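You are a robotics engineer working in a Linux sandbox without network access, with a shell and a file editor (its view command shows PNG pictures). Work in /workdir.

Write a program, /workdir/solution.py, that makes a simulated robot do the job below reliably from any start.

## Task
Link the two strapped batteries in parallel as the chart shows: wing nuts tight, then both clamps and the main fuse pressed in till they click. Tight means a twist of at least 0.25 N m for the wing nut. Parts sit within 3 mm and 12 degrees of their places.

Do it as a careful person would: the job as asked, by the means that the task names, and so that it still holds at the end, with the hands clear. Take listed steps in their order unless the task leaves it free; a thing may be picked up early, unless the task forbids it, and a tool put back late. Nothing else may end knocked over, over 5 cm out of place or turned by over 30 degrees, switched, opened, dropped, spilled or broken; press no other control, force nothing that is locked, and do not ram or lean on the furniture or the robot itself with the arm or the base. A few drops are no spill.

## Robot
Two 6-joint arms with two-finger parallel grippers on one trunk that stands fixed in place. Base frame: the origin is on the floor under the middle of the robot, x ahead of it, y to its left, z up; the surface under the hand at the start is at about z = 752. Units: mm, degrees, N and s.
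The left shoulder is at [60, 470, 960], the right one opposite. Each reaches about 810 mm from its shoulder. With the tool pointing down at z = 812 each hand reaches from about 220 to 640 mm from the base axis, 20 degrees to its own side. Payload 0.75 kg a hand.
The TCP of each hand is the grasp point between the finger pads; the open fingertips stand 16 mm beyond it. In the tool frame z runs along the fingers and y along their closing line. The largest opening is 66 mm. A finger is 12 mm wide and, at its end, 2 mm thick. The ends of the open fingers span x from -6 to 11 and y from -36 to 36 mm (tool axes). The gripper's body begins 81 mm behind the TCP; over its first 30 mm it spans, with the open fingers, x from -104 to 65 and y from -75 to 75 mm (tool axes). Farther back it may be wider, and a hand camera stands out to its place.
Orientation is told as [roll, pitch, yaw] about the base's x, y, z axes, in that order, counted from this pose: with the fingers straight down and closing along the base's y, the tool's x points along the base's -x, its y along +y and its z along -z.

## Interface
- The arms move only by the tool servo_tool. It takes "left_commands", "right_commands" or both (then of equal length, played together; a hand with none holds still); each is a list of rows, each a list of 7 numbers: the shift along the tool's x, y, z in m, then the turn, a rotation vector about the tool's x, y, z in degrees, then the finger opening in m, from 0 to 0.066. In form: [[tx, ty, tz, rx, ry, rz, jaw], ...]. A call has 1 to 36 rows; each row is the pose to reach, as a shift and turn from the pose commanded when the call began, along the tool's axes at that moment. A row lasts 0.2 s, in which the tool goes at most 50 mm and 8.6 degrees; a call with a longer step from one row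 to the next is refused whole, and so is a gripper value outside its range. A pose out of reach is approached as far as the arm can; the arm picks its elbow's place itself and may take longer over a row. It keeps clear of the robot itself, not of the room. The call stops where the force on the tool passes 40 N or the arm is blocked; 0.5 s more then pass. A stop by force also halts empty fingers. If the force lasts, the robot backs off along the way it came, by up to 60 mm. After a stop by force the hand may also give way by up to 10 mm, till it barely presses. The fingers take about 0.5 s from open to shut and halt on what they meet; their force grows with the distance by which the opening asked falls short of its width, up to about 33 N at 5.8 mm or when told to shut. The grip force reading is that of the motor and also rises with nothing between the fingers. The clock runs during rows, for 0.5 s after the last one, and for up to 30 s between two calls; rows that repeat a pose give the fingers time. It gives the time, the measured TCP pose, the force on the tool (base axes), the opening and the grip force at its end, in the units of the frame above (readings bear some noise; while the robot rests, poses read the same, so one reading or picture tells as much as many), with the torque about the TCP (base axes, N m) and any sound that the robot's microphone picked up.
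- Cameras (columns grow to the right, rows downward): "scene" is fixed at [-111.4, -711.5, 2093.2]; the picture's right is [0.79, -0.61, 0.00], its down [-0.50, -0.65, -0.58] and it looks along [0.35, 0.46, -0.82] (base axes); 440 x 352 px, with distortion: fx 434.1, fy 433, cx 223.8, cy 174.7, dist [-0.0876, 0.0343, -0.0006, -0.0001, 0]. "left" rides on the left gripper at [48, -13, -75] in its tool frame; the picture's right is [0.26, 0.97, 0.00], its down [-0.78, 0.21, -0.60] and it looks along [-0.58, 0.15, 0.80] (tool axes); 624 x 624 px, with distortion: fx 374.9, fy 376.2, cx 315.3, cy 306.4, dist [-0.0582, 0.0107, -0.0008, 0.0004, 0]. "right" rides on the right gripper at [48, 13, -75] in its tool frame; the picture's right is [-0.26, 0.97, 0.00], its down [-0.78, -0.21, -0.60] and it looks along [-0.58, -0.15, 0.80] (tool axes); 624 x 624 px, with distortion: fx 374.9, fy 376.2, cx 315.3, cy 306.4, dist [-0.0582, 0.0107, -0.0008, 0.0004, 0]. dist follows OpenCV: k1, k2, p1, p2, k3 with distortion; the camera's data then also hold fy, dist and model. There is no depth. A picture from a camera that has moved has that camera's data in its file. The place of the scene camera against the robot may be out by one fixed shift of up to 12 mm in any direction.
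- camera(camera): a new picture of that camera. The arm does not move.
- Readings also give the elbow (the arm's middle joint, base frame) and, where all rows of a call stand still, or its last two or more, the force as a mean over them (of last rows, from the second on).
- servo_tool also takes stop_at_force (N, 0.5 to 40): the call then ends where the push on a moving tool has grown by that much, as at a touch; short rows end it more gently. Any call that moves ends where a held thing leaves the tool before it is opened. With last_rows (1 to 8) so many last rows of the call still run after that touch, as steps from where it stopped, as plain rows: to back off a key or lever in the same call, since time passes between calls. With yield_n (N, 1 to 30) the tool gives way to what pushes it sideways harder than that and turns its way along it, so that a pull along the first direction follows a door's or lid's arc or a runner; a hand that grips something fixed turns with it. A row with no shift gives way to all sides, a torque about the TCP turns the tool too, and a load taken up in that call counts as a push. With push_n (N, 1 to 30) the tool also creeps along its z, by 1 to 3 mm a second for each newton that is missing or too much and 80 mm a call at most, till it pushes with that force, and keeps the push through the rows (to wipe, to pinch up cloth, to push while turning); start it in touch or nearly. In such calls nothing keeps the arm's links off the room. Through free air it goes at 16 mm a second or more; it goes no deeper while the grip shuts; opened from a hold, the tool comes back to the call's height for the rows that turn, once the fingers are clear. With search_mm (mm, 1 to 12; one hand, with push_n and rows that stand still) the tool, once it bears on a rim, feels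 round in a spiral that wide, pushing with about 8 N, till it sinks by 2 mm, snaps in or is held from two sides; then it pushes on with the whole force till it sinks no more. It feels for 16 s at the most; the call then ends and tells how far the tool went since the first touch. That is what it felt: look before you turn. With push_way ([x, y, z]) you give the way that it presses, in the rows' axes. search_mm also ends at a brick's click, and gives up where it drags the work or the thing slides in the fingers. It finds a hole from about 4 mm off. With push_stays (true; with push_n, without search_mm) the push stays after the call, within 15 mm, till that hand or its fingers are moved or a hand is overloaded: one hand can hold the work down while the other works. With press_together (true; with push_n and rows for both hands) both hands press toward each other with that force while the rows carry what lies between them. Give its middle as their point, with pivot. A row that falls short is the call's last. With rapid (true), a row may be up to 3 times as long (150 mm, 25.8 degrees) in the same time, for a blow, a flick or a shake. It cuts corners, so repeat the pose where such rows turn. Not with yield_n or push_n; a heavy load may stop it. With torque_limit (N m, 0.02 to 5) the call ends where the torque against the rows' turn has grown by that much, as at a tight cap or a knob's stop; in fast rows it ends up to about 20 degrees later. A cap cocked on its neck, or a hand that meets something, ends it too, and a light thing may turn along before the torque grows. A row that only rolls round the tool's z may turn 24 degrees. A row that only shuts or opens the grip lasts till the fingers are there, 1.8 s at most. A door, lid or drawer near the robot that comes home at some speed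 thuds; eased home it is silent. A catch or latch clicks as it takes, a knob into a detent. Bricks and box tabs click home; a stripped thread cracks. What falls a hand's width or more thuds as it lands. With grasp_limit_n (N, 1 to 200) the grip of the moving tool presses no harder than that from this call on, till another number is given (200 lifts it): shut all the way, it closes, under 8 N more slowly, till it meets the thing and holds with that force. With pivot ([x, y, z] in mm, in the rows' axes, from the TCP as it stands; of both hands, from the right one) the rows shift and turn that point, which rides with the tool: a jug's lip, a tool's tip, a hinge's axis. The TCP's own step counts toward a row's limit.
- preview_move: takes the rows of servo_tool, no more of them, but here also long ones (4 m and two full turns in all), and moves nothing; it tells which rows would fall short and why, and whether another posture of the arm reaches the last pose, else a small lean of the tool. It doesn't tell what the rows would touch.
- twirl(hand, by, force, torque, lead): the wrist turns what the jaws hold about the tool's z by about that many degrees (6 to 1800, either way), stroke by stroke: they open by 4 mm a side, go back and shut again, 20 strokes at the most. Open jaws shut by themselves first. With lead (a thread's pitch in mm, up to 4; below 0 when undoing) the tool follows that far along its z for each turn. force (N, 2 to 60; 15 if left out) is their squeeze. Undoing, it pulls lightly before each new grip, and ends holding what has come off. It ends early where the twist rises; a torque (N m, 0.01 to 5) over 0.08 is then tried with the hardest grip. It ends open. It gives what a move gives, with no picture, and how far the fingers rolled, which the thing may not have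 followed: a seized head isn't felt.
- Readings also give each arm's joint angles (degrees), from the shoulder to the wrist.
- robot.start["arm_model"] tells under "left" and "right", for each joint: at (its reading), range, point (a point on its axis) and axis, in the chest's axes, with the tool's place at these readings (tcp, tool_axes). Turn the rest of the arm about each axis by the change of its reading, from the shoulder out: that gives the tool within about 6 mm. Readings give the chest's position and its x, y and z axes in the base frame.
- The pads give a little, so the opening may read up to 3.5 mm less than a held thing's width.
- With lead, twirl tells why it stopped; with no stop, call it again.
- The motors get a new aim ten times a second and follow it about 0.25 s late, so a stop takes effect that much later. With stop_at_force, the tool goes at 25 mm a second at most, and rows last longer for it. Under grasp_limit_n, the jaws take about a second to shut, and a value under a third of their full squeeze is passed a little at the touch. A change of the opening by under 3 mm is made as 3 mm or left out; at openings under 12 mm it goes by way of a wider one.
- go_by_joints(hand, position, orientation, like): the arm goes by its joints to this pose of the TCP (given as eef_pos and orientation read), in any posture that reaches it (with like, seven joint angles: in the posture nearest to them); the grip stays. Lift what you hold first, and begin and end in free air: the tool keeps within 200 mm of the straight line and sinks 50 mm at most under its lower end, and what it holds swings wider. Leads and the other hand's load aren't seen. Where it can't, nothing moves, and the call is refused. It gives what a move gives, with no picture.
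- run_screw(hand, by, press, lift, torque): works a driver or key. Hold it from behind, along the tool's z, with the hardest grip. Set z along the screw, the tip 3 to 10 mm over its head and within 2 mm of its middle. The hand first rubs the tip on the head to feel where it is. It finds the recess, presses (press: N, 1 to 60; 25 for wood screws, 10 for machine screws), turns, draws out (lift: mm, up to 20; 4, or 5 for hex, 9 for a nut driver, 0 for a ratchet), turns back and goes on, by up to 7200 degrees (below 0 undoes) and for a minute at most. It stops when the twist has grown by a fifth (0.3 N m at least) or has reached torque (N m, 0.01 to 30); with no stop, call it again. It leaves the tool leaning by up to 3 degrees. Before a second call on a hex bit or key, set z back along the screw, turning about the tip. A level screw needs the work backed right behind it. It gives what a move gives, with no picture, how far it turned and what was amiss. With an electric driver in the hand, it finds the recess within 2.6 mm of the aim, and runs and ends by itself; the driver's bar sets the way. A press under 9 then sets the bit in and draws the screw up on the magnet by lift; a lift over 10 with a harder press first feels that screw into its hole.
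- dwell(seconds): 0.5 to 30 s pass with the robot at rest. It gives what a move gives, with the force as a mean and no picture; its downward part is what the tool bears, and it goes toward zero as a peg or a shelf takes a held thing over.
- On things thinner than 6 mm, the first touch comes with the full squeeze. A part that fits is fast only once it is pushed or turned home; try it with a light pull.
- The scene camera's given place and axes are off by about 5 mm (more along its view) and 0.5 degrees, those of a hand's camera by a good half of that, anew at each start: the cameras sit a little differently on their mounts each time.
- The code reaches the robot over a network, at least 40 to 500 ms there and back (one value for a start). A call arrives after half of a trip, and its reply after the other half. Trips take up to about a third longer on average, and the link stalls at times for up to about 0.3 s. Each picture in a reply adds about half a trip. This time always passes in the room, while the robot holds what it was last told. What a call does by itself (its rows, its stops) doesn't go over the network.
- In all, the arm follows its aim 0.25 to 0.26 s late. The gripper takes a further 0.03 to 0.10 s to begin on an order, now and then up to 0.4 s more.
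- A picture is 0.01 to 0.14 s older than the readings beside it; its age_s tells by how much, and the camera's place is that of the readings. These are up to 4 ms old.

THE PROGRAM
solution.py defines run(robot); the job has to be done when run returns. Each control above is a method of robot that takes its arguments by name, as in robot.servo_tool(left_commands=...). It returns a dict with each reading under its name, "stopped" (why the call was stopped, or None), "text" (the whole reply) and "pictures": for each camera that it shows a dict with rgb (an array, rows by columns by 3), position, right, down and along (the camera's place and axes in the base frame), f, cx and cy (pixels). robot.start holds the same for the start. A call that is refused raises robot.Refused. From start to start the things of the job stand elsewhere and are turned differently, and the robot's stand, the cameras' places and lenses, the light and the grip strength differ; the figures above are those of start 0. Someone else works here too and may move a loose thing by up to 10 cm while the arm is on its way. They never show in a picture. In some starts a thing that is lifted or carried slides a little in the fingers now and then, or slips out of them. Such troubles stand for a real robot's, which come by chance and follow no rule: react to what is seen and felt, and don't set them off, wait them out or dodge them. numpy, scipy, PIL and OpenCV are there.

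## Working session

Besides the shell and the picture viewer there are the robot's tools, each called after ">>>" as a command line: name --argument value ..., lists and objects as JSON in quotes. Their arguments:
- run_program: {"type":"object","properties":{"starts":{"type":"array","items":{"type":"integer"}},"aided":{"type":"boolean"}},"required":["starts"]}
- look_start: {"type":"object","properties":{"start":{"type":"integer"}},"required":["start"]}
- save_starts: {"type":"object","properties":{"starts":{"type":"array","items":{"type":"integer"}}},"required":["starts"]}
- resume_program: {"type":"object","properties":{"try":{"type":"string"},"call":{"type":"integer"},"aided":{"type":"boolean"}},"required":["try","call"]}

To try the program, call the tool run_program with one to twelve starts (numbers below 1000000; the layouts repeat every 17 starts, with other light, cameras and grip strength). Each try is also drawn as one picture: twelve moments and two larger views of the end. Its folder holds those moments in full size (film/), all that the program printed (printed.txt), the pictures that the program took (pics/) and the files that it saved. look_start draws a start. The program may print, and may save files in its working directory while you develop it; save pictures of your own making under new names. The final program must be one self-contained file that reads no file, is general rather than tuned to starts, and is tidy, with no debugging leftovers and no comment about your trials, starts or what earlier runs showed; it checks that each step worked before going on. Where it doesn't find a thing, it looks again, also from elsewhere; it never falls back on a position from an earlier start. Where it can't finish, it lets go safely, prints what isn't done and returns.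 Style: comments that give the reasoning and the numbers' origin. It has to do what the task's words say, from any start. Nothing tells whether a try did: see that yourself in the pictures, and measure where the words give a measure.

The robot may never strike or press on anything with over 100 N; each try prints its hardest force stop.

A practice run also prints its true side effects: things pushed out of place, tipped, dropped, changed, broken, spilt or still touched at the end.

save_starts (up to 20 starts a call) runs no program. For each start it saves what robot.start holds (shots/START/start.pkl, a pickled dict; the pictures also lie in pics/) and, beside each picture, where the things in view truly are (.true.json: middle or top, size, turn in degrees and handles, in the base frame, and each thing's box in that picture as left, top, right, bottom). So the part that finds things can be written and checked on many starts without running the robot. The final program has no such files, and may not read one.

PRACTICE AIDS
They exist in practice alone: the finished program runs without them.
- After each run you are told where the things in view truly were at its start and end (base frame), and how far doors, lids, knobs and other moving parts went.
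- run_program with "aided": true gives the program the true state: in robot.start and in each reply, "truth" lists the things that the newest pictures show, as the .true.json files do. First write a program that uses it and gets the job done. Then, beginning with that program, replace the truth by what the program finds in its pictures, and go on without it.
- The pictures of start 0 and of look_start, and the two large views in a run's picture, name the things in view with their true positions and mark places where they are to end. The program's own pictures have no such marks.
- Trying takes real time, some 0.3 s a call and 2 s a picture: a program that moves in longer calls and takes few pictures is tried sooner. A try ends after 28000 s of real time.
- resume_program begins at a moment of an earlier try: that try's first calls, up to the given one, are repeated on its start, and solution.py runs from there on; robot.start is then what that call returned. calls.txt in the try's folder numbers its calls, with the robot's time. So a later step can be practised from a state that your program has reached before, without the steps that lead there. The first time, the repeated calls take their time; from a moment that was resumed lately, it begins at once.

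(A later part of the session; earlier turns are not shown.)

View /workdir/view/a.png

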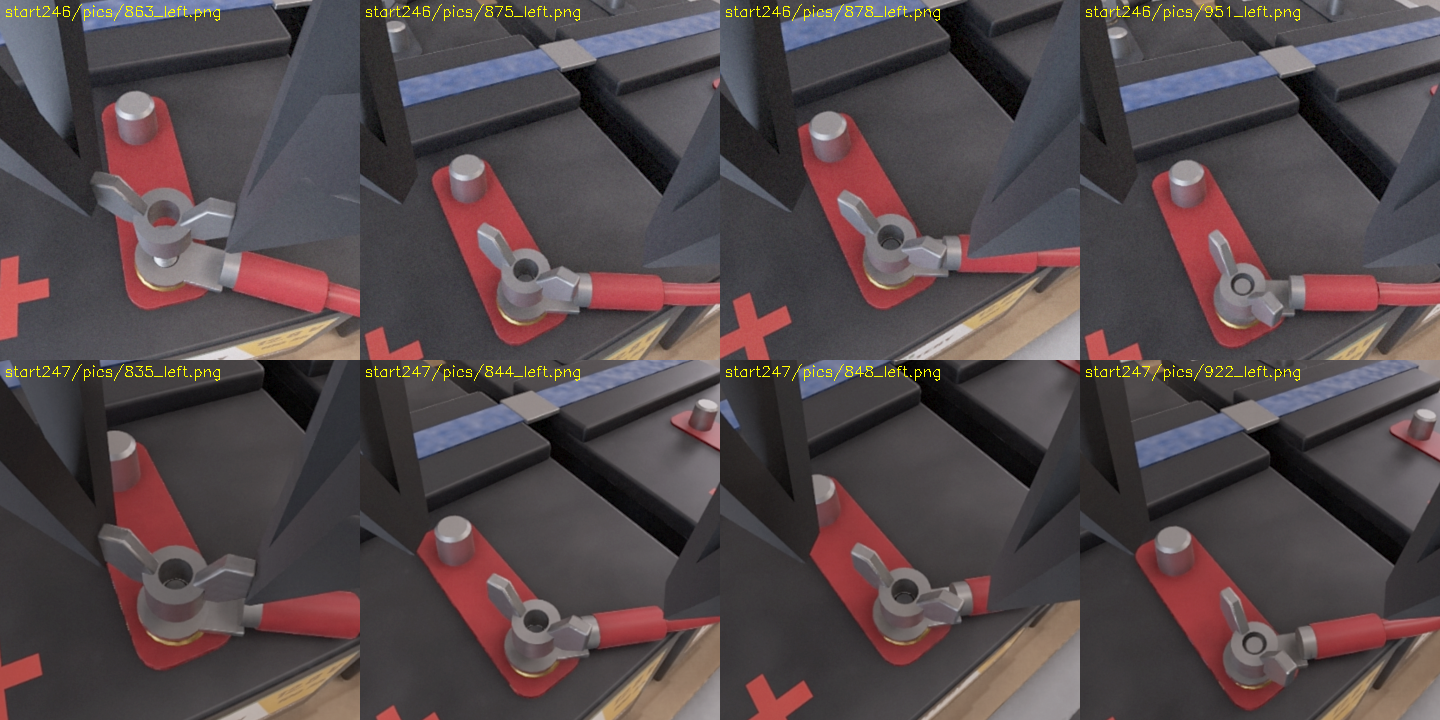

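```bash
cd /workdir && cmp solution.py dev/final_079.py
```

```text
(no output)
```

>>> run_program --starts '[253,254,255,256,257,258,259,260,261,262,263,264]'

```text
start 253: the program ran to its end; ended at 1583 s after 1104 calls; force stops 0; side effects: none; picture: runs/079_start253/film.png
truly, at the start (base frame, mm): red ring lug middle [384.0, -225.0, 746.0], turned -115.0 degrees; red ring lug middle [393.0, -388.0, 746.0], turned 121.0 degrees; black ring lug middle [349.0, 504.0, 746.0], turned -43.0 degrees; black ring lug middle [403.0, 350.0, 746.0], turned 81.0 degrees; wing nut middle [491.0, -220.0, 751.0], turned -6.0 degrees; wing nut middle [481.0, -293.0, 751.0], turned 47.0 degrees; red push-on clamp middle [723.0, -402.0, 752.0], turned -174.0 degrees; wing nut middle [603.0, 326.0, 751.0], turned 10.0 degrees; wing nut middle [480.0, 374.0, 751.0], turned 47.0 degrees; black push-on clamp middle [697.0, 591.0, 752.0], turned 5.0 degrees; main fuse middle [654.0, 485.0, 759.0], turned -31.0 degrees; red link middle [363.0, -308.0, 745.0]
truly, at the end (base frame, mm): red ring lug middle [376.0, 152.0, 929.0], turned -117.0 degrees; red ring lug middle [377.0, -12.0, 929.0], turned 117.0 degrees; black ring lug middle [664.0, 151.0, 929.0], turned -62.0 degrees; black ring lug middle [664.0, -13.0, 929.0], turned 62.0 degrees; wing nut middle [385.0, -30.0, 937.0], turned 100.0 degrees; wing nut middle [655.0, -30.0, 937.0], turned -72.0 degrees; red push-on clamp middle [445.0, -44.0, 935.0], turned -90.0 degrees; wing nut middle [655.0, 170.0, 937.0], turned 38.0 degrees; wing nut middle [385.0, 170.0, 937.0], turned 14.0 degrees; black push-on clamp middle [595.0, 184.0, 935.0], turned -90.0 degrees; main fuse middle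 [725.0, -244.0, 779.0], turned -90.0 degrees; red link middle [351.0, 70.0, 928.0]; red feed middle [522.0, -199.0, 821.0]; black feed middle [595.0, 342.0, 840.0]; black link middle [690.0, 69.0, 928.0]
All done.

start 254: the program ran to its end; ended at 1481 s after 1030 calls; force stops 0; side effects: none; picture: runs/079_start254/film.png
truly, at the start (base frame, mm): red ring lug middle [290.0, -340.0, 746.0], turned -120.0 degrees; red ring lug middle [283.0, -503.0, 746.0], turned 115.0 degrees; black ring lug middle [337.0, 461.0, 746.0], turned -77.0 degrees; black ring lug middle [294.0, 303.0, 746.0], turned 47.0 degrees; wing nut middle [379.0, -305.0, 751.0], turned -31.0 degrees; wing nut middle [294.0, -418.0, 751.0], turned 30.0 degrees; red push-on clamp middle [620.0, -501.0, 752.0], turned 180.0 degrees; wing nut middle [428.0, 277.0, 751.0], turned -14.0 degrees; wing nut middle [398.0, 334.0, 751.0], turned -5.0 degrees; black push-on clamp middle [553.0, 475.0, 752.0], turned -4.0 degrees; main fuse middle [588.0, 402.0, 759.0], turned 28.0 degrees
truly, at the end (base frame, mm): red ring lug middle [276.0, 52.0, 929.0], turned -117.0 degrees; red ring lug middle [276.0, -112.0, 929.0], turned 117.0 degrees; black ring lug middle [565.0, 53.0, 929.0], turned -60.0 degrees; black ring lug middle [564.0, -112.0, 929.0], turned 62.0 degrees; wing nut middle [285.0, -130.0, 937.0], turned 125.0 degrees; wing nut middle [555.0, -130.0, 937.0], turned 98.0 degrees; red push-on clamp middle [345.0, -144.0, 935.0], turned -90.0 degrees; wing nut middle [285.0, 70.0, 937.0], turned -180.0 degrees; wing nut middle [555.0, 70.0, 937.0], turned 26.0 degrees; black push-on clamp middle [495.0, 84.0, 935.0], turned -91.0 degrees; main fuse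 middle [625.0, -344.0, 779.0], turned 90.0 degrees; red link middle [251.0, -30.0, 928.0]; red feed middle [423.0, -299.0, 822.0]; black feed middle [488.0, 232.0, 839.0]; black link middle [590.0, -29.0, 928.0]
All done.

start 255: the program ran to its end; ended at 1319 s after 952 calls; force stops 0; side effects: none; picture: runs/079_start255/film.png
truly, at the start (base frame, mm): red ring lug middle [266.0, -259.0, 746.0], turned -94.0 degrees; red ring lug middle [331.0, -409.0, 746.0], turned 141.0 degrees; black ring lug middle [315.0, 541.0, 746.0], turned -69.0 degrees; black ring lug middle [296.0, 379.0, 746.0], turned 55.0 degrees; wing nut middle [365.0, -215.0, 751.0], turned -33.0 degrees; wing nut middle [363.0, -319.0, 751.0], turned 14.0 degrees; red push-on clamp middle [630.0, -429.0, 752.0], turned 174.0 degrees; wing nut middle [411.0, 356.0, 751.0], turned -22.0 degrees; wing nut middle [363.0, 401.0, 751.0], turned 5.0 degrees; black push-on clamp middle [607.0, 566.0, 752.0], turned 5.0 degrees; main fuse middle [583.0, 501.0, 759.0], turned -3.0 degrees; black link middle [331.0, 457.0, 745.0]; red link middle [275.0, -344.0, 745.0]
truly, at the end (base frame, mm): red ring lug middle [277.0, -12.0, 929.0], turned 117.0 degrees; black ring lug middle [564.0, 152.0, 929.0], turned -62.0 degrees; black ring lug middle [564.0, -12.0, 929.0], turned 62.0 degrees; wing nut middle [285.0, -30.0, 937.0], turned -62.0 degrees; wing nut middle [555.0, -30.0, 937.0], turned -67.0 degrees; red push-on clamp middle [345.0, -44.0, 935.0], turned -90.0 degrees; wing nut middle [555.0, 170.0, 937.0], turned 34.0 degrees; black push-on clamp middle [495.0, 184.0, 935.0], turned -90.0 degrees; main fuse middle [625.0, -244.0, 779.0], turned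 -90.0 degrees; red link middle [251.0, 70.0, 928.0]; red feed middle [423.0, -201.0, 821.0]; black feed middle [496.0, 341.0, 841.0]; black link middle [589.0, 70.0, 928.0]
All done.

start 256: the program ran to its end; ended at 1585 s after 945 calls; force stops 0; side effects: none; picture: runs/079_start256/film.png
truly, at the start (base frame, mm): red ring lug middle [307.0, -295.0, 746.0], turned -101.0 degrees; red ring lug middle [355.0, -451.0, 746.0], turned 135.0 degrees; black ring lug middle [295.0, 517.0, 746.0], turned -57.0 degrees; black ring lug middle [308.0, 354.0, 746.0], turned 67.0 degrees; wing nut middle [542.0, -240.0, 751.0], turned 9.0 degrees; wing nut middle [415.0, -371.0, 751.0], turned 12.0 degrees; red push-on clamp middle [643.0, -512.0, 752.0], turned -173.0 degrees; wing nut middle [437.0, 287.0, 751.0], turned -30.0 degrees; wing nut middle [450.0, 444.0, 751.0], turned -20.0 degrees; black push-on clamp middle [637.0, 517.0, 752.0], turned 5.0 degrees; main fuse middle [636.0, 436.0, 759.0], turned 1.0 degrees
truly, at the end (base frame, mm): red ring lug middle [326.0, 102.0, 929.0], turned -117.0 degrees; red ring lug middle [327.0, -62.0, 929.0], turned 117.0 degrees; black ring lug middle [614.0, 102.0, 929.0], turned -60.0 degrees; black ring lug middle [614.0, -62.0, 929.0], turned 62.0 degrees; wing nut middle [605.0, -80.0, 937.0], turned -68.0 degrees; wing nut middle [335.0, -80.0, 937.0], turned -71.0 degrees; red push-on clamp middle [395.0, -94.0, 935.0], turned -90.0 degrees; wing nut middle [335.0, 120.0, 937.0], turned -7.0 degrees; wing nut middle [605.0, 120.0, 937.0], turned -143.0 degrees; black push-on clamp middle [545.0, 134.0, 935.0], turned -90.0 degrees; main fuse middle [675.0, -294.0, 779.0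], turned -90.0 degrees; red link middle [301.0, 20.0, 928.0]; red feed middle [464.0, -242.0, 814.0]; black feed middle [544.0, 288.0, 841.0]; black link middle [640.0, 20.0, 928.0]
All done.

start 257: the program ran to its end; ended at 1462 s after 1041 calls; force stops 0; side effects: none; picture: runs/079_start257/film.png
truly, at the start (base frame, mm): red ring lug middle [364.0, -407.0, 746.0], turned -104.0 degrees; red ring lug middle [404.0, -566.0, 746.0], turned 132.0 degrees; black ring lug middle [324.0, 412.0, 746.0], turned -53.0 degrees; black ring lug middle [350.0, 251.0, 746.0], turned 71.0 degrees; wing nut middle [431.0, -415.0, 751.0], turned 30.0 degrees; wing nut middle [289.0, -345.0, 751.0], turned 38.0 degrees; red push-on clamp middle [634.0, -577.0, 752.0], turned -180.0 degrees; wing nut middle [482.0, 190.0, 751.0], turned -2.0 degrees; wing nut middle [409.0, 189.0, 751.0], turned -13.0 degrees; black push-on clamp middle [620.0, 457.0, 752.0], turned -8.0 degrees; main fuse middle [568.0, 318.0, 759.0], turned -5.0 degrees; red link middle [359.0, -493.0, 745.0]; red feed middle [519.0, -477.0, 745.0]
truly, at the end (base frame, mm): red ring lug middle [326.0, 2.0, 929.0], turned -117.0 degrees; red ring lug middle [326.0, -162.0, 929.0], turned 117.0 degrees; black ring lug middle [615.0, 2.0, 929.0], turned -62.0 degrees; black ring lug middle [614.0, -162.0, 929.0], turned 62.0 degrees; wing nut middle [335.0, -180.0, 937.0], turned -86.0 degrees; wing nut middle [605.0, -180.0, 937.0], turned -87.0 degrees; red push-on clamp middle [396.0, -194.0, 935.0], turned -88.0 degrees; wing nut middle [605.0, 20.0, 937.0], turned 27.0 degrees; black push-on clamp middle [545.0, 34.0, 935.0], turned -90.0 degrees; main fuse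 middle [675.0, -394.0, 779.0], turned -90.0 degrees; red link middle [301.0, -80.0, 928.0]; red feed middle [469.0, -345.0, 818.0]; black feed middle [538.0, 188.0, 840.0]; black link middle [640.0, -80.0, 928.0]
All done.

start 258: the program ran to its end; ended at 1385 s after 1026 calls; force stops 0; side effects: none; picture: runs/079_start258/film.png
truly, at the start (base frame, mm): red ring lug middle [303.0, -359.0, 746.0], turned -119.0 degrees; red ring lug middle [299.0, -522.0, 746.0], turned 116.0 degrees; black ring lug middle [354.0, 440.0, 746.0], turned -64.0 degrees; black ring lug middle [349.0, 277.0, 746.0], turned 60.0 degrees; wing nut middle [435.0, -404.0, 751.0], turned -18.0 degrees; wing nut middle [482.0, -343.0, 751.0], turned 18.0 degrees; red push-on clamp middle [674.0, -619.0, 752.0], turned -176.0 degrees; wing nut middle [402.0, 182.0, 751.0], turned -1.0 degrees; wing nut middle [317.0, 214.0, 751.0], turned 18.0 degrees; black push-on clamp middle [648.0, 418.0, 752.0], turned 3.0 degrees; main fuse middle [608.0, 357.0, 759.0], turned 4.0 degrees; red link middle [275.0, -440.0, 745.0]
truly, at the end (base frame, mm): red ring lug middle [326.0, 2.0, 929.0], turned -117.0 degrees; red ring lug middle [327.0, -162.0, 929.0], turned 117.0 degrees; black ring lug middle [614.0, 2.0, 929.0], turned -63.0 degrees; black ring lug middle [614.0, -162.0, 929.0], turned 63.0 degrees; wing nut middle [605.0, -180.0, 937.0], turned -89.0 degrees; wing nut middle [335.0, -180.0, 937.0], turned -78.0 degrees; red push-on clamp middle [395.0, -194.0, 935.0], turned -89.0 degrees; wing nut middle [605.0, 20.0, 937.0], turned 33.0 degrees; wing nut middle [335.0, 20.0, 937.0], turned -4.0 degrees; black push-on clamp middle [544.0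, 34.0, 935.0], turned -88.0 degrees; main fuse middle [675.0, -394.0, 779.0], turned -90.0 degrees; red link middle [301.0, -80.0, 928.0]; red feed middle [467.0, -349.0, 817.0]; black feed middle [543.0, 189.0, 841.0]; black link middle [639.0, -80.0, 928.0]
All done.

start 259: the program ran to its end; ended at 1724 s after 1200 calls; force stops 0; side effects: none; picture: runs/079_start259/film.png
truly, at the start (base frame, mm): red ring lug middle [371.0, -254.0, 746.0], turned -123.0 degrees; red ring lug middle [357.0, -417.0, 746.0], turned 113.0 degrees; black ring lug middle [352.0, 489.0, 746.0], turned -61.0 degrees; black ring lug middle [354.0, 325.0, 746.0], turned 63.0 degrees; wing nut middle [471.0, -232.0, 751.0], turned -17.0 degrees; wing nut middle [532.0, -206.0, 751.0], turned 19.0 degrees; red push-on clamp middle [708.0, -446.0, 752.0], turned -174.0 degrees; wing nut middle [462.0, 331.0, 751.0], turned 15.0 degrees; wing nut middle [433.0, 444.0, 751.0], turned -8.0 degrees; black push-on clamp middle [702.0, 568.0, 752.0], turned 5.0 degrees; main fuse middle [626.0, 444.0, 759.0], turned 3.0 degrees; black link middle [379.0, 407.0, 745.0]; red link middle [338.0, -333.0, 745.0]
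truly, at the end (base frame, mm): red ring lug middle [376.0, 152.0, 929.0], turned -117.0 degrees; red ring lug middle [376.0, -12.0, 929.0], turned 117.0 degrees; black ring lug middle [664.0, 152.0, 929.0], turned -63.0 degrees; black ring lug middle [664.0, -12.0, 929.0], turned 62.0 degrees; wing nut middle [385.0, -30.0, 937.0], turned -65.0 degrees; wing nut middle [655.0, -30.0, 937.0], turned -69.0 degrees; red push-on clamp middle [445.0, -44.0, 935.0], turned -91.0 degrees; wing nut middle [385.0, 170.0, 937.0], turned 16.0 degrees; wing nut middle [655.0, 170.0, 937.0], turned -144.0 degrees; black push-on clamp middle [595.0, 184.0, 935.0], turned -90.0 degrees; main fuse middle [725.0, -244.0, 779.0], turned -90.0 degrees; red link middle [351.0, 70.0, 928.0]; red feed middle [516.0, -195.0, 815.0]; black feed middle [596.0, 340.0, 842.0]; black link middle [689.0, 70.0, 928.0]
Trouble with the nut on the right - stud: the wing nut did not take the thread.
All done.

start 260: the program ran to its end; ended at 1647 s after 1043 calls; force stops 0; side effects: none; picture: runs/079_start260/film.png
truly, at the start (base frame, mm): red ring lug middle [274.0, -265.0, 746.0], turned -111.0 degrees; red ring lug middle [293.0, -427.0, 746.0], turned 125.0 degrees; black ring lug middle [296.0, 502.0, 746.0], turned -71.0 degrees; black ring lug middle [272.0, 341.0, 746.0], turned 53.0 degrees; wing nut middle [396.0, -261.0, 751.0], turned 7.0 degrees; wing nut middle [449.0, -179.0, 751.0], turned -19.0 degrees; red push-on clamp middle [601.0, -466.0, 752.0], turned -178.0 degrees; wing nut middle [343.0, 395.0, 751.0], turned 19.0 degrees; wing nut middle [381.0, 432.0, 751.0], turned 0.0 degrees; black push-on clamp middle [583.0, 578.0,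 752.0], turned 1.0 degrees; main fuse middle [584.0, 501.0, 759.0], turned -2.0 degrees; red link middle [258.0, -349.0, 745.0]
truly, at the end (base frame, mm): red ring lug middle [276.0, 152.0, 929.0], turned -117.0 degrees; red ring lug middle [276.0, -12.0, 929.0], turned 117.0 degrees; black ring lug middle [564.0, 151.0, 929.0], turned -62.0 degrees; black ring lug middle [564.0, -12.0, 929.0], turned 62.0 degrees; wing nut middle [555.0, -30.0, 937.0], turned -70.0 degrees; wing nut middle [285.0, -30.0, 937.0], turned -70.0 degrees; red push-on clamp middle [346.0, -44.0, 935.0], turned -88.0 degrees; wing nut middle [555.0, 170.0, 937.0], turned 37.0 degrees; wing nut middle [285.0, 170.0, 937.0], turned -8.0 degrees; black push-on clamp middle [495.0, 184.0, 935.0], turned -90.0 degrees; main fuse middle [625.0, -244.0, 779.0], turned -90.0 degrees; red link middle [251.0, 70.0, 928.0]; red feed middle [417.0, -197.0, 816.0]; black feed middle [492.0, 338.0, 840.0]; black link middle [589.0, 69.0, 928.0]
All done.

start 261: the program ran to its end; ended at 1442 s after 1005 calls; force stops 1, the hardest at 50 N; side effects: none; picture: runs/079_start261/film.png
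truly, at the start (base frame, mm): red ring lug middle [298.0, -217.0, 746.0], turned -125.0 degrees; red ring lug middle [277.0, -379.0, 746.0], turned 111.0 degrees; black ring lug middle [313.0, 536.0, 746.0], turned -81.0 degrees; black ring lug middle [260.0, 381.0, 746.0], turned 43.0 degrees; wing nut middle [478.0, -212.0, 751.0], turned 28.0 degrees; wing nut middle [378.0, -203.0, 751.0], turned 51.0 degrees; red push-on clamp middle [653.0, -460.0, 752.0], turned 173.0 degrees; wing nut middle [351.0, 398.0, 751.0], turned -22.0 degrees; wing nut middle [495.0, 429.0, 751.0], turned 25.0 degrees; black push-on clamp middle [585.0, 598.0, 752.0], turned -8.0 degrees; main fuse middle [575.0, 496.0, 759.0], turned 11.0 degrees; black link middle [311.0, 450.0, 745.0]; red link middle [262.0, -295.0, 745.0]; black feed middle [492.0, 489.0, 745.0]
truly, at the end (base frame, mm): red ring lug middle [276.0, 152.0, 929.0], turned -117.0 degrees; red ring lug middle [277.0, -12.0, 929.0], turned 117.0 degrees; black ring lug middle [564.0, 151.0, 929.0], turned -62.0 degrees; black ring lug middle [564.0, -12.0, 929.0], turned 62.0 degrees; wing nut middle [285.0, -30.0, 937.0], turned 118.0 degrees; wing nut middle [555.0, -30.0, 937.0], turned -71.0 degrees; red push-on clamp middle [345.0, -44.0, 935.0], turned -90.0 degrees; wing nut middle [555.0, 170.0, 937.0], turned -164.0 degrees; black push-on clamp middle [495.0, 184.0, 935.0], turned -91.0 degrees; main fuse middle [625.0, -244.0, 779.0], turned 90.0 degrees; red link middle [251.0, 70.0, 928.0]; red feed middle [423.0, -204.0, 821.0]; black feed middle [492.0, 341.0, 841.0]; black link middle [590.0, 70.0, 928.0]
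All done.

start 262: the program ran to its end; ended at 1661 s after 981 calls; force stops 0; side effects: none; picture: runs/079_start262/film.png
truly, at the start (base frame, mm): red ring lug middle [271.0, -277.0, 746.0], turned -107.0 degrees; red ring lug middle [302.0, -438.0, 746.0], turned 129.0 degrees; black ring lug middle [258.0, 510.0, 746.0], turned -53.0 degrees; black ring lug middle [282.0, 349.0, 746.0], turned 71.0 degrees; wing nut middle [353.0, -237.0, 751.0], turned -18.0 degrees; wing nut middle [341.0, -288.0, 751.0], turned -15.0 degrees; red push-on clamp middle [620.0, -440.0, 752.0], turned 178.0 degrees; wing nut middle [340.0, 327.0, 751.0], turned -13.0 degrees; wing nut middle [486.0, 455.0, 751.0], turned 15.0 degrees; black push-on clamp middle [621.0, 562.0, 752.0], turned 1.0 degrees; main fuse middle [566.0, 501.0, 759.0], turned 3.0 degrees; black link middle [296.0, 433.0, 745.0]; black feed middle [503.0, 470.0, 745.0]; red link middle [261.0, -362.0, 745.0]
truly, at the end (base frame, mm): red ring lug middle [277.0, -12.0, 929.0], turned 117.0 degrees; black ring lug middle [565.0, 153.0, 929.0], turned -59.0 degrees; black ring lug middle [564.0, -12.0, 929.0], turned 63.0 degrees; wing nut middle [285.0, -30.0, 937.0], turned -62.0 degrees; wing nut middle [555.0, -30.0, 937.0], turned 72.0 degrees; red push-on clamp middle [345.0, -44.0, 935.0], turned -89.0 degrees; wing nut middle [555.0, 170.0, 937.0], turned -142.0 degrees; black push-on clamp middle [495.0, 184.0, 935.0], turned -91.0 degrees; main fuse middle [625.0, -244.0, 779.0], turned -90.0 degrees; red link middle [251.0, 70.0, 928.0]; red feed middle [422.0, -201.0, 822.0]; black feed middle [499.0, 342.0, 842.0]; black link middle [590.0, 71.0, 928.0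]
All done.

start 263: the program ran to its end; ended at 504 s after 288 calls; force stops 0; side effects: none; picture: runs/079_start263/film.png
truly, at the start (base frame, mm): red ring lug middle [321.0, -178.0, 746.0], turned -128.0 degrees; red ring lug middle [294.0, -339.0, 746.0], turned 108.0 degrees; black ring lug middle [321.0, 599.0, 746.0], turned -68.0 degrees; black ring lug middle [305.0, 437.0, 746.0], turned 56.0 degrees; wing nut middle [492.0, -154.0, 751.0], turned -34.0 degrees; wing nut middle [350.0, -274.0, 751.0], turned 39.0 degrees; red push-on clamp middle [652.0, -398.0, 752.0], turned -178.0 degrees; wing nut middle [392.0, 384.0, 751.0], turned -20.0 degrees; wing nut middle [455.0, 451.0, 751.0], turned 27.0 degrees; black push-on clamp middle [643.0, 611.0, 752.0], turned 6.0 degrees; main fuse middle [626.0, 544.0, 759.0], turned -6.0 degrees; red link middle [282.0, -254.0, 745.0]
truly, at the end (base frame, mm): red ring lug middle [325.0, 202.0, 929.0], turned -118.0 degrees; red ring lug middle [325.0, 39.0, 929.0], turned 118.0 degrees; black ring lug middle [614.0, 201.0, 929.0], turned -62.0 degrees; black ring lug middle [614.0, 38.0, 929.0], turned 62.0 degrees; wing nut middle [492.0, -154.0, 751.0], turned -34.0 degrees; wing nut middle [288.0, -287.0, 751.0], turned 33.0 degrees; red push-on clamp middle [652.0, -398.0, 752.0], turned -178.0 degrees; wing nut middle [392.0, 384.0, 751.0], turned -20.0 degrees; wing nut middle [455.0, 451.0, 751.0], turned 27.0 degrees; black push-on clamp middle [643.0, 611.0, 752.0], turned 6.0 degrees; main fuse middle [626.0, 544.0, 759.0], turned -6.0 degrees; red link middle [299.0, 120.0, 924.0]; black feed middle [540.0, 509.0, 745.0]; red feed middle [530.0, -289.0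, 745.0]; fuse rest middle [626.0, 543.0, 746.0], turned -6.0 degrees
Trouble with the nut on the right - stud: the right arm fell short of a pose.
Trouble with the nut on the right - stud: the right arm fell short of a pose.
Trouble with the nut on the right - stud: the right arm fell short of a pose.
Trouble with the nut on the right - stud: the right arm fell short of a pose.
Trouble with the nut on the right - stud: the right arm fell short of a pose.
Not done: the nut on the right - stud; the nut on the right + stud; the nut on the left - stud; the nut on the left + stud; the red clamp; laying out the fuse; the black clamp; the fuse; standing back.

start 264: the program ran to its end; ended at 1348 s after 953 calls; force stops 0; side effects: none; picture: runs/079_start264/film.png
truly, at the start (base frame, mm): red ring lug middle [283.0, -250.0, 746.0], turned -123.0 degrees; red ring lug middle [269.0, -413.0, 746.0], turned 113.0 degrees; black ring lug middle [273.0, 515.0, 746.0], turned -67.0 degrees; black ring lug middle [260.0, 352.0, 746.0], turned 57.0 degrees; wing nut middle [346.0, -251.0, 751.0], turned 5.0 degrees; wing nut middle [464.0, -189.0, 751.0], turned -18.0 degrees; red push-on clamp middle [607.0, -436.0, 752.0], turned -176.0 degrees; wing nut middle [371.0, 344.0, 751.0], turned 14.0 degrees; wing nut middle [419.0, 396.0, 751.0], turned -8.0 degrees; black push-on clamp middle [597.0, 587.0, 752.0], turned -3.0 degrees; main fuse middle [560.0, 477.0, 759.0], turned 4.0 degrees; black link middle [292.0, 431.0, 745.0]; red link middle [251.0, -329.0, 745.0]; black feed middle [496.0, 481.0, 745.0]
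truly, at the end (base frame, mm): red ring lug middle [276.0, 152.0, 929.0], turned -117.0 degrees; red ring lug middle [276.0, -12.0, 929.0], turned 117.0 degrees; black ring lug middle [564.0, 151.0, 929.0], turned -63.0 degrees; black ring lug middle [564.0, -12.0, 929.0], turned 62.0 degrees; wing nut middle [555.0, -30.0, 937.0], turned -67.0 degrees; wing nut middle [285.0, -30.0, 937.0], turned -73.0 degrees; red push-on clamp middle [345.0, -44.0, 935.0], turned -91.0 degrees; wing nut middle [285.0, 170.0, 937.0], turned -178.0 degrees; wing nut middle [555.0, 170.0, 937.0], turned -142.0 degrees; black push-on clamp middle [495.0, 184.0, 935.0], turned -90.0 degrees; main fuse middle [625.0, -244.0, 779.0], turned -90.0 degrees; red link middle [251.0, 70.0, 928.0]; red feed middle [418.0, -196.0, 817.0]; black feed middle [494.0, 342.0, 841.0]; black link middle [589.0, 70.0, 928.0]
All done.
```

```bash
cd /workdir; sed -n 165,290p runs/079_start263/calls.txt | awk '{printf "%s:%s:%s ", $1,$2,substr($4,1,3)}'; echo; ls runs/079_start263/pics | grep png | sort -n | tail -24 | tr '\n' ' '; echo; sed -n '/def move(/,/def within_reach/p' src/p6_*.py | head -190
```

```text
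165:277.8:dwe 166:278.3:cam 167:282.9:ser 168:284.4:ser 169:285.8:dwe 170:286.2:cam 171:288.6:ser 172:289.9:ser 173:291.4:ser 174:292.9:dwe 175:293.3:cam 176:294.9:ser 177:296.2:dwe 178:296.6:cam 179:298.4:ser 180:299.6:ser 181:300.8:ser 182:301.9:ser 183:304.8:ser 184:306.2:dwe 185:306.6:cam 186:308.0:ser 187:309.4:dwe 188:309.9:cam 189:311.3:ser 190:312.7:ser 191:314.4:ser 192:316.6:ser 193:318.1:dwe 194:318.4:cam 195:323.6:ser 196:326.9:ser 197:328.4:dwe 198:328.8:cam 199:333.1:ser 200:334.8:ser 201:336.2:dwe 202:336.6:cam 203:345.3:ser 204:346.7:dwe 205:347.2:cam 206:349.0:ser 207:350.4:dwe 208:350.9:cam 209:352.5:ser 210:353.9:dwe 211:354.3:cam 212:361.1:ser 213:362.5:dwe 214:362.9:cam 215:368.3:ser 216:369.7:dwe 217:370.1:cam 218:371.8:ser 219:373.2:dwe 220:373.6:cam 221:374.9:ser 222:376.3:ser 223:378.1:ser 224:381.3:ser 225:385.4:ser 226:386.8:dwe 227:387.1:cam 228:391.6:ser 229:393.1:dwe 230:393.4:cam 231:398.6:ser 232:400.1:dwe 233:400.5:cam 234:402.1:ser 235:403.5:dwe 236:403.8:cam 237:405.2:ser 238:406.6:ser 239:408.5:ser 240:411.7:ser 241:415.9:ser 242:417.3:dwe 243:417.7:cam 244:422.3:ser 245:423.7:dwe 246:424.1:cam 247:429.4:ser 248:430.8:dwe 249:431.2:cam 250:432.9:ser 251:434.2:dwe 252:434.7:cam 253:436.1:ser 254:437.3:ser 255:439.3:ser 256:442.4:ser 257:446.6:ser 258:448.0:dwe 259:448.4:cam 260:453.0:ser 261:454.4:dwe 262:454.9:cam 263:460.3:ser 264:461.7:dwe 265:462.1:cam 266:463.8:ser 267:465.2:dwe 268:465.6:cam 269:467.0:ser 270:468.3:ser 271:470.2:ser 272:473.2:ser 273:477.4:ser 274:478.8:dwe 275:479.2:cam 276:483.8:ser 277:485.3:dwe 278:485.7:cam 279:490.9:ser 280:492.4:dwe 281:492.8:cam 282:494.5:ser 283:495.9:dwe 284:496.2:cam 285:497.6:ser 286:499.0:ser 287:500.9:ser 288:504.0:ser 
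233_left.png 237_right.png 241_right.png 244_right.png 247_right.png 250_right.png 254_right.png 257_right.png 264_right.png 268_right.png 271_right.png 274_right.png 282_right.png 285_right.png 288_right.png 291_right.png 299_right.png 302_right.png 305_right.png 309_right.png 316_right.png 319_right.png 323_right.png 326_right.png 
    def move(self, arm, *targets, **options):
        stopped = arm.go(*targets, **options)
        if stopped:
            raise Trouble(f"the {arm.hand} arm was stopped: {stopped}")
        if norm(change_to(arm.tool, targets[-1])) > 35:
            raise Trouble(f"the {arm.hand} arm fell short of a pose")

    def park_pose(self, arm):
        return aimed(np.array([330, 430 * arm.side, 1070.0]))

    def park(self, arm):
        self.nearby.pop(arm.hand, None)
        self.travel(arm, self.park_pose(arm))
        if abs(arm.joints[3]) > 90:
            self.unwind(arm)

    def unwind(self, arm):
        """Goes to the parking place by the joints, which frees a wrist that has turned over or hit an end."""
        self.rise(arm, self.bank[2, 3] + LIFTED - arm.tool[2, 3])
        parked = self.park_pose(arm)
        self.rig.call("go_by_joints", hand=arm.hand, position=parked[:3, 3].tolist(), orientation=[0, 0, 0],
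                      like=np.insert(backward(arm.hand, parked), 2, 0).tolist())
        arm.lose_track()

    def strain(self, arm, tool):
        """How awkward a pose is: 1 is about the most that still works well."""
        joints, reach = posture(arm, tool), stretch(arm.hand, tool)
        gap, base_gap = self.gap(tool), self.base_gap(arm, tool)
        # A wrist that is nearly straight rolls wildly for a small turn, and may turn over.
        excess = np.array([(reach - 555) / 35, (35 - joints[4]) / 20, (joints[4] - 105) / 15, (joints[2] - 145) / 25,
                           (abs(joints[3]) - 70) / 25, (abs(joints[5]) - 135) / 30,
                           (25 - gap) / 20, (15 - base_gap) / 12])
        impossible = reach > FULL_REACH or abs(joints[5]) > JOINT_HIGH[5] - 5 or min(gap, base_gap) < 0
        return (np.maximum(excess, 0) ** 4).sum() + 50 * impossible

    def low_strain(self, arm, tool, jaw, overhead):
        """The strain of a grasp down on a level, where the open fingers need room too."""
        tips = at(tool, fingertips(jaw))
        return (self.strain(arm, tool) + 50 * (distance_to(self.obstacles, at(inv(self.bank), tips)) < 0)
                + (10 * overhead.taken[overhead.cells(tips)].mean() if overhead else 0))

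    def viewing(self, arm, point, distance):
        """An easy pose with a point this far before the fingertips, where they hide nothing."""
        yaw = bearing(arm, point)
        options = [(backed_off(aimed(point, yaw + swing, tilt, 0, FINGERTIP), distance), abs(swing) / 30)
                   for tilt in range(10, 50, 5) for swing in (0, -30, 30)]
        return self.within_reach(arm, min(options, key=lambda one: self.strain(arm, one[0]) + one[1])[0])

    # -------------------------------------------------------------- calibration

    def calibrate(self):
        arms = self.left, self.right
        self.rig.play({arm: arm.rows([self.park_pose(arm)]) for arm in arms})
        for arm in arms:
            self.measure_mount(arm)
            self.first_sight(arm)
            side, learnt = arm.side, 0
            # Widely different turns of the hand tell the joints' errors apart.
            for place, yaw, tilt, lean in (((-150, 110, 130), -70, 0, 0), ((-170, 90, 90), 50, 15, 0),
                                           ((0, 130, 90), -10, 27, -14), ((-160, 100, 70), -15, 5, 0)):
                tool = aimed(at(self.bank, np.array(place) * [1, side, 1]), yaw * side, tilt, lean * side)
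                self.move(arm, self.within_reach(arm, tool))
                view = arm.look()
                learnt += view.learn_bank(view.bank_match()) or view.learn_bank(view.first_bank_match())
            note("calibrated", arm.hand, learnt, self.rig.calibration.state[Calibration.JOINTS[arm.hand]], self.rig.calibration.state[Calibration.MOUNT[arm.hand]], self.bank[:3, 3])
            if learnt < 2:
                raise Trouble(f"the {arm.hand} camera could not be calibrated")
            self.move(arm, self.park_pose(arm))

    def measure_mount(self, arm):
        """Finds the camera's seat from the fingers' outline against the table, at three openings."""
        views = []
        for shift, jaw in (((0, -20, -150), 45), ((-30, -20, -100), 25), ((30, 0, 0), 66)):
            self.move(arm, shifted(self.park_pose(arm), np.array(shift) * [1, arm.side, 1]), jaw=jaw)
            views.append(arm.look())
        tries = [[view.finger_match(guess) for view in views] for view in views for guess in view.finger_guesses()]
        best = max(tries, key=lambda fits: sum(worth for _, worth in fits))
        note("fingers", [round(found.share, 2) for found, _ in best], sorted({round(sum(w for _, w in fits) / sum(w for _, w in best), 2) for fits in tries})[-4:])
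        if max(found.share for found, _ in best) < 0.5:
            raise Trouble(f"the {arm.hand} camera does not show the fingers")
        for view, (found, _) in zip(views, best):
            view.learn_fingers(found)

    def first_sight(self, arm):
        """Looks for the batteries from places along the table's front."""
        for shift in (70, 0, 140, -50):
            self.move(arm, self.within_reach(arm, aimed(np.array([285, self.bank[1, 3] + shift * arm.side, 1115]),
                                                        -20 * arm.side, 12)))
            view = arm.look()
            found = view.first_bank_match()
            note("first", found.share, found.count)
            if found.count > 200 and view.learn_bank(found):
                return
        raise Trouble("the batteries were not found")

    # -------------------------------------------------------------- searching

    def on_table(self, arm, points):
        """Which points lie on this arm's part of the table, off the batteries and not behind them."""
        x, y, _ = at(inv(self.bank), points).T
        return (((y * arm.side > np.where(x > 200, 260, 186)) | (x < -165) & (y * arm.side > -60))
                & (norm(points[:, :2] - shoulder(arm.hand)[:2], axis=1) < 760) & (points[:, 0] > 150))

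    def on_top(self, points, clear=0.0):
        """Which points lie over the batteries, this far clear of the studs."""
        x, y, _ = abs(at(inv(self.bank), points)).T
        return (x < 190) & (y < 210) & (np.hypot(x - STUD_X, y - TERMINAL_Y) >= clear)

    def fitted(self, part, frame):
        """Whether a fit is that of something already on a stud: a nut, or the red link taken for the black."""
        point = frame[None, :3, 3]
        on_stud = self.on_top(point)[0] and not self.on_top(point, 12)[0]
        return on_stud and (part.name == NUT.name or part is LUGS[DARK] and at(inv(self.bank), point)[0, 0] < 0)

    def overhead(self, arm, table, views=None):
        """The map of the table or of the batteries' top, by default from the latest search."""
        views = views or self.views.get((arm, table), [])
        if table:
            return Overhead(views, self.table, lambda points: self.on_table(arm, points))
        return Overhead(views, self.bank[2, 3], lambda points: self.on_top(points, WING_TIP + 4))

    def viewpoints(self, arm, part):
        """Places to look from, each with whether it is for the table. The open fingers hide two wedges of
        each picture, so they overlap. A part is on the batteries only if it has fallen or been laid there."""
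        middle = (self.bank[1, 3] + (186 + 660) * arm.side) / 2
        for x, aside, z, tilt in ((340, -50, 1040, -15), (400, -130, 1030, -15), (340, 40, 1040, -15),
                                  (520, -20, 1000, 0), (520, -110, 1000, 0), (270, -130, 1030, -20)):
            yield self.within_reach(arm, aimed(np.array([x, middle + aside * arm.side, z]), 0, tilt)), True
        laid = part is FUSE and self.fuse_spot is not None
        for x, y in ((-140, 160), (30, 160), (30, 50), (-140, 50)) if self.retry or laid else ():
            point = at(self.bank, (x, y * arm.side, 115))
            yield self.within_reach(arm, aimed(point, bearing(arm, point))), False

    def scan(self, arm, view, part, table):
        """Fits of a part in a picture of the table or of the batteries' top."""
        def wanted(points):
            return self.on_table(arm, points) if table else self.on_top(points, 12 * (part is NUT))
        level = self.table + 5 * (part is FUSE) if table else self.bank[2, 3] - 1.5     # the fuse has a rest
        fits = view.scan(part if table else on_dark(part), level, wanted)
        fits = [fit._replace(pose=rested(fit.pose, part.rest)) for fit in fits]
        if self.retry and part.name in TETHERED and max((fit.share for fit in fits), default=0) < 0.55:
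            fits += view.scan(on_dark(part), level + 10, wanted, askew=True)
        note("scan", part.name, [(round(fit.share, 2), fit.pose[:3, 3].round()) for fit in sorted(fits, key=lambda fit: -fit.share)[:3]])
        return [fit for fit in fits if fit.share > 0.4 and not view.reddened(part, fit.pose)]

    def sightings(self, arm, part, choose, limits):
        """Poses at which the part seems to lie, looking from one place after another, in one round for
        each limit of strain."""
        for limit in limits:
            doubtful, blocked, tried = [], [], []
            for viewpoint, table in self.viewpoints(arm, part):
                self.travel(arm, viewpoint, jaw=66)
                view = self.look(arm)
                self.views[arm, table] = self.views.get((arm, table), [])[-5 if table else -3:] + [view]
                rated = [(choose(fit.pose).strain, fit) for fit in self.scan(arm, view, part, table)]
                for strain, fit in sorted(rated, key=lambda one: one[0] - 4 * one[1].share):
                    if strain >= limit:
                        blocked.append(fit)
                    elif fit.share < 0.52:
                        doubtful.append(fit)
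                    elif sum(norm(fit.pose[:3, 3] - place) < 20 for place in tried) < 2:
                        tried.append(fit.pose[:3, 3])
                        yield fit.pose
            for fit in sorted(doubtful, key=lambda fit: -fit.share)[:3]:
                yield fit.pose
            best = max(blocked, key=lambda fit: fit.share, default=None)
            if part is FUSE and blocked and best.share > 0.55:          # it has rolled up to something
                found = self.move_clear(arm, part, best.pose, 0 * Z, 90)
                yield from [] if found is None else [rested(found, part.rest)]

    def find_again(self, arm, part, found):
        """The part's pose from close by, or None: it may have been moved since it was seen."""
        view, shape = self.look(arm), (on_dark(part) if self.up_top(found[:3, 3]) else part).shape
        fit = view.find(shape, [found], spread(4, 4, 3.5, 1.5, 1.5, 5), 4)
        note("again", part.name, round(fit.share, 2), int(fit.count), change_to(found, fit.pose).round(1))
        if self.retry and fit.share < 0.62:
            askew = view.find_askew(shape, found)
            note("askew", round(askew.share, 2), int(askew.count), change_to(found, askew.pose).round(1))
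            if askew.share > max(fit.share + 0.06, 0.48) and askew.count > 30 and not self.fitted(part, askew.pose):
                return askew.pose
        good = fit.share > 0.48 and fit.count > 30 and not self.fitted(part, fit.pose)
        return rested(fit.pose, found) if good else None

    def take(self, arm, part, found, hold):
        """Comes down on a part, shuts the fingers and lifts it. Gives its pose in the tool, or None."""
        self.move(arm, self.within_reach(arm, backed_off(found @ hold, 28)), speed=15)
        fit = self.look(arm).find(part.shape, [found], spread(1.5, 1.5, 1.5, 0.7, 0.7, 2.5))
        note("take", fit.share, fit.count, change_to(found, fit.pose))
        if fit.share < 0.4 or self.fitted(part, fit.pose):
            return None
```

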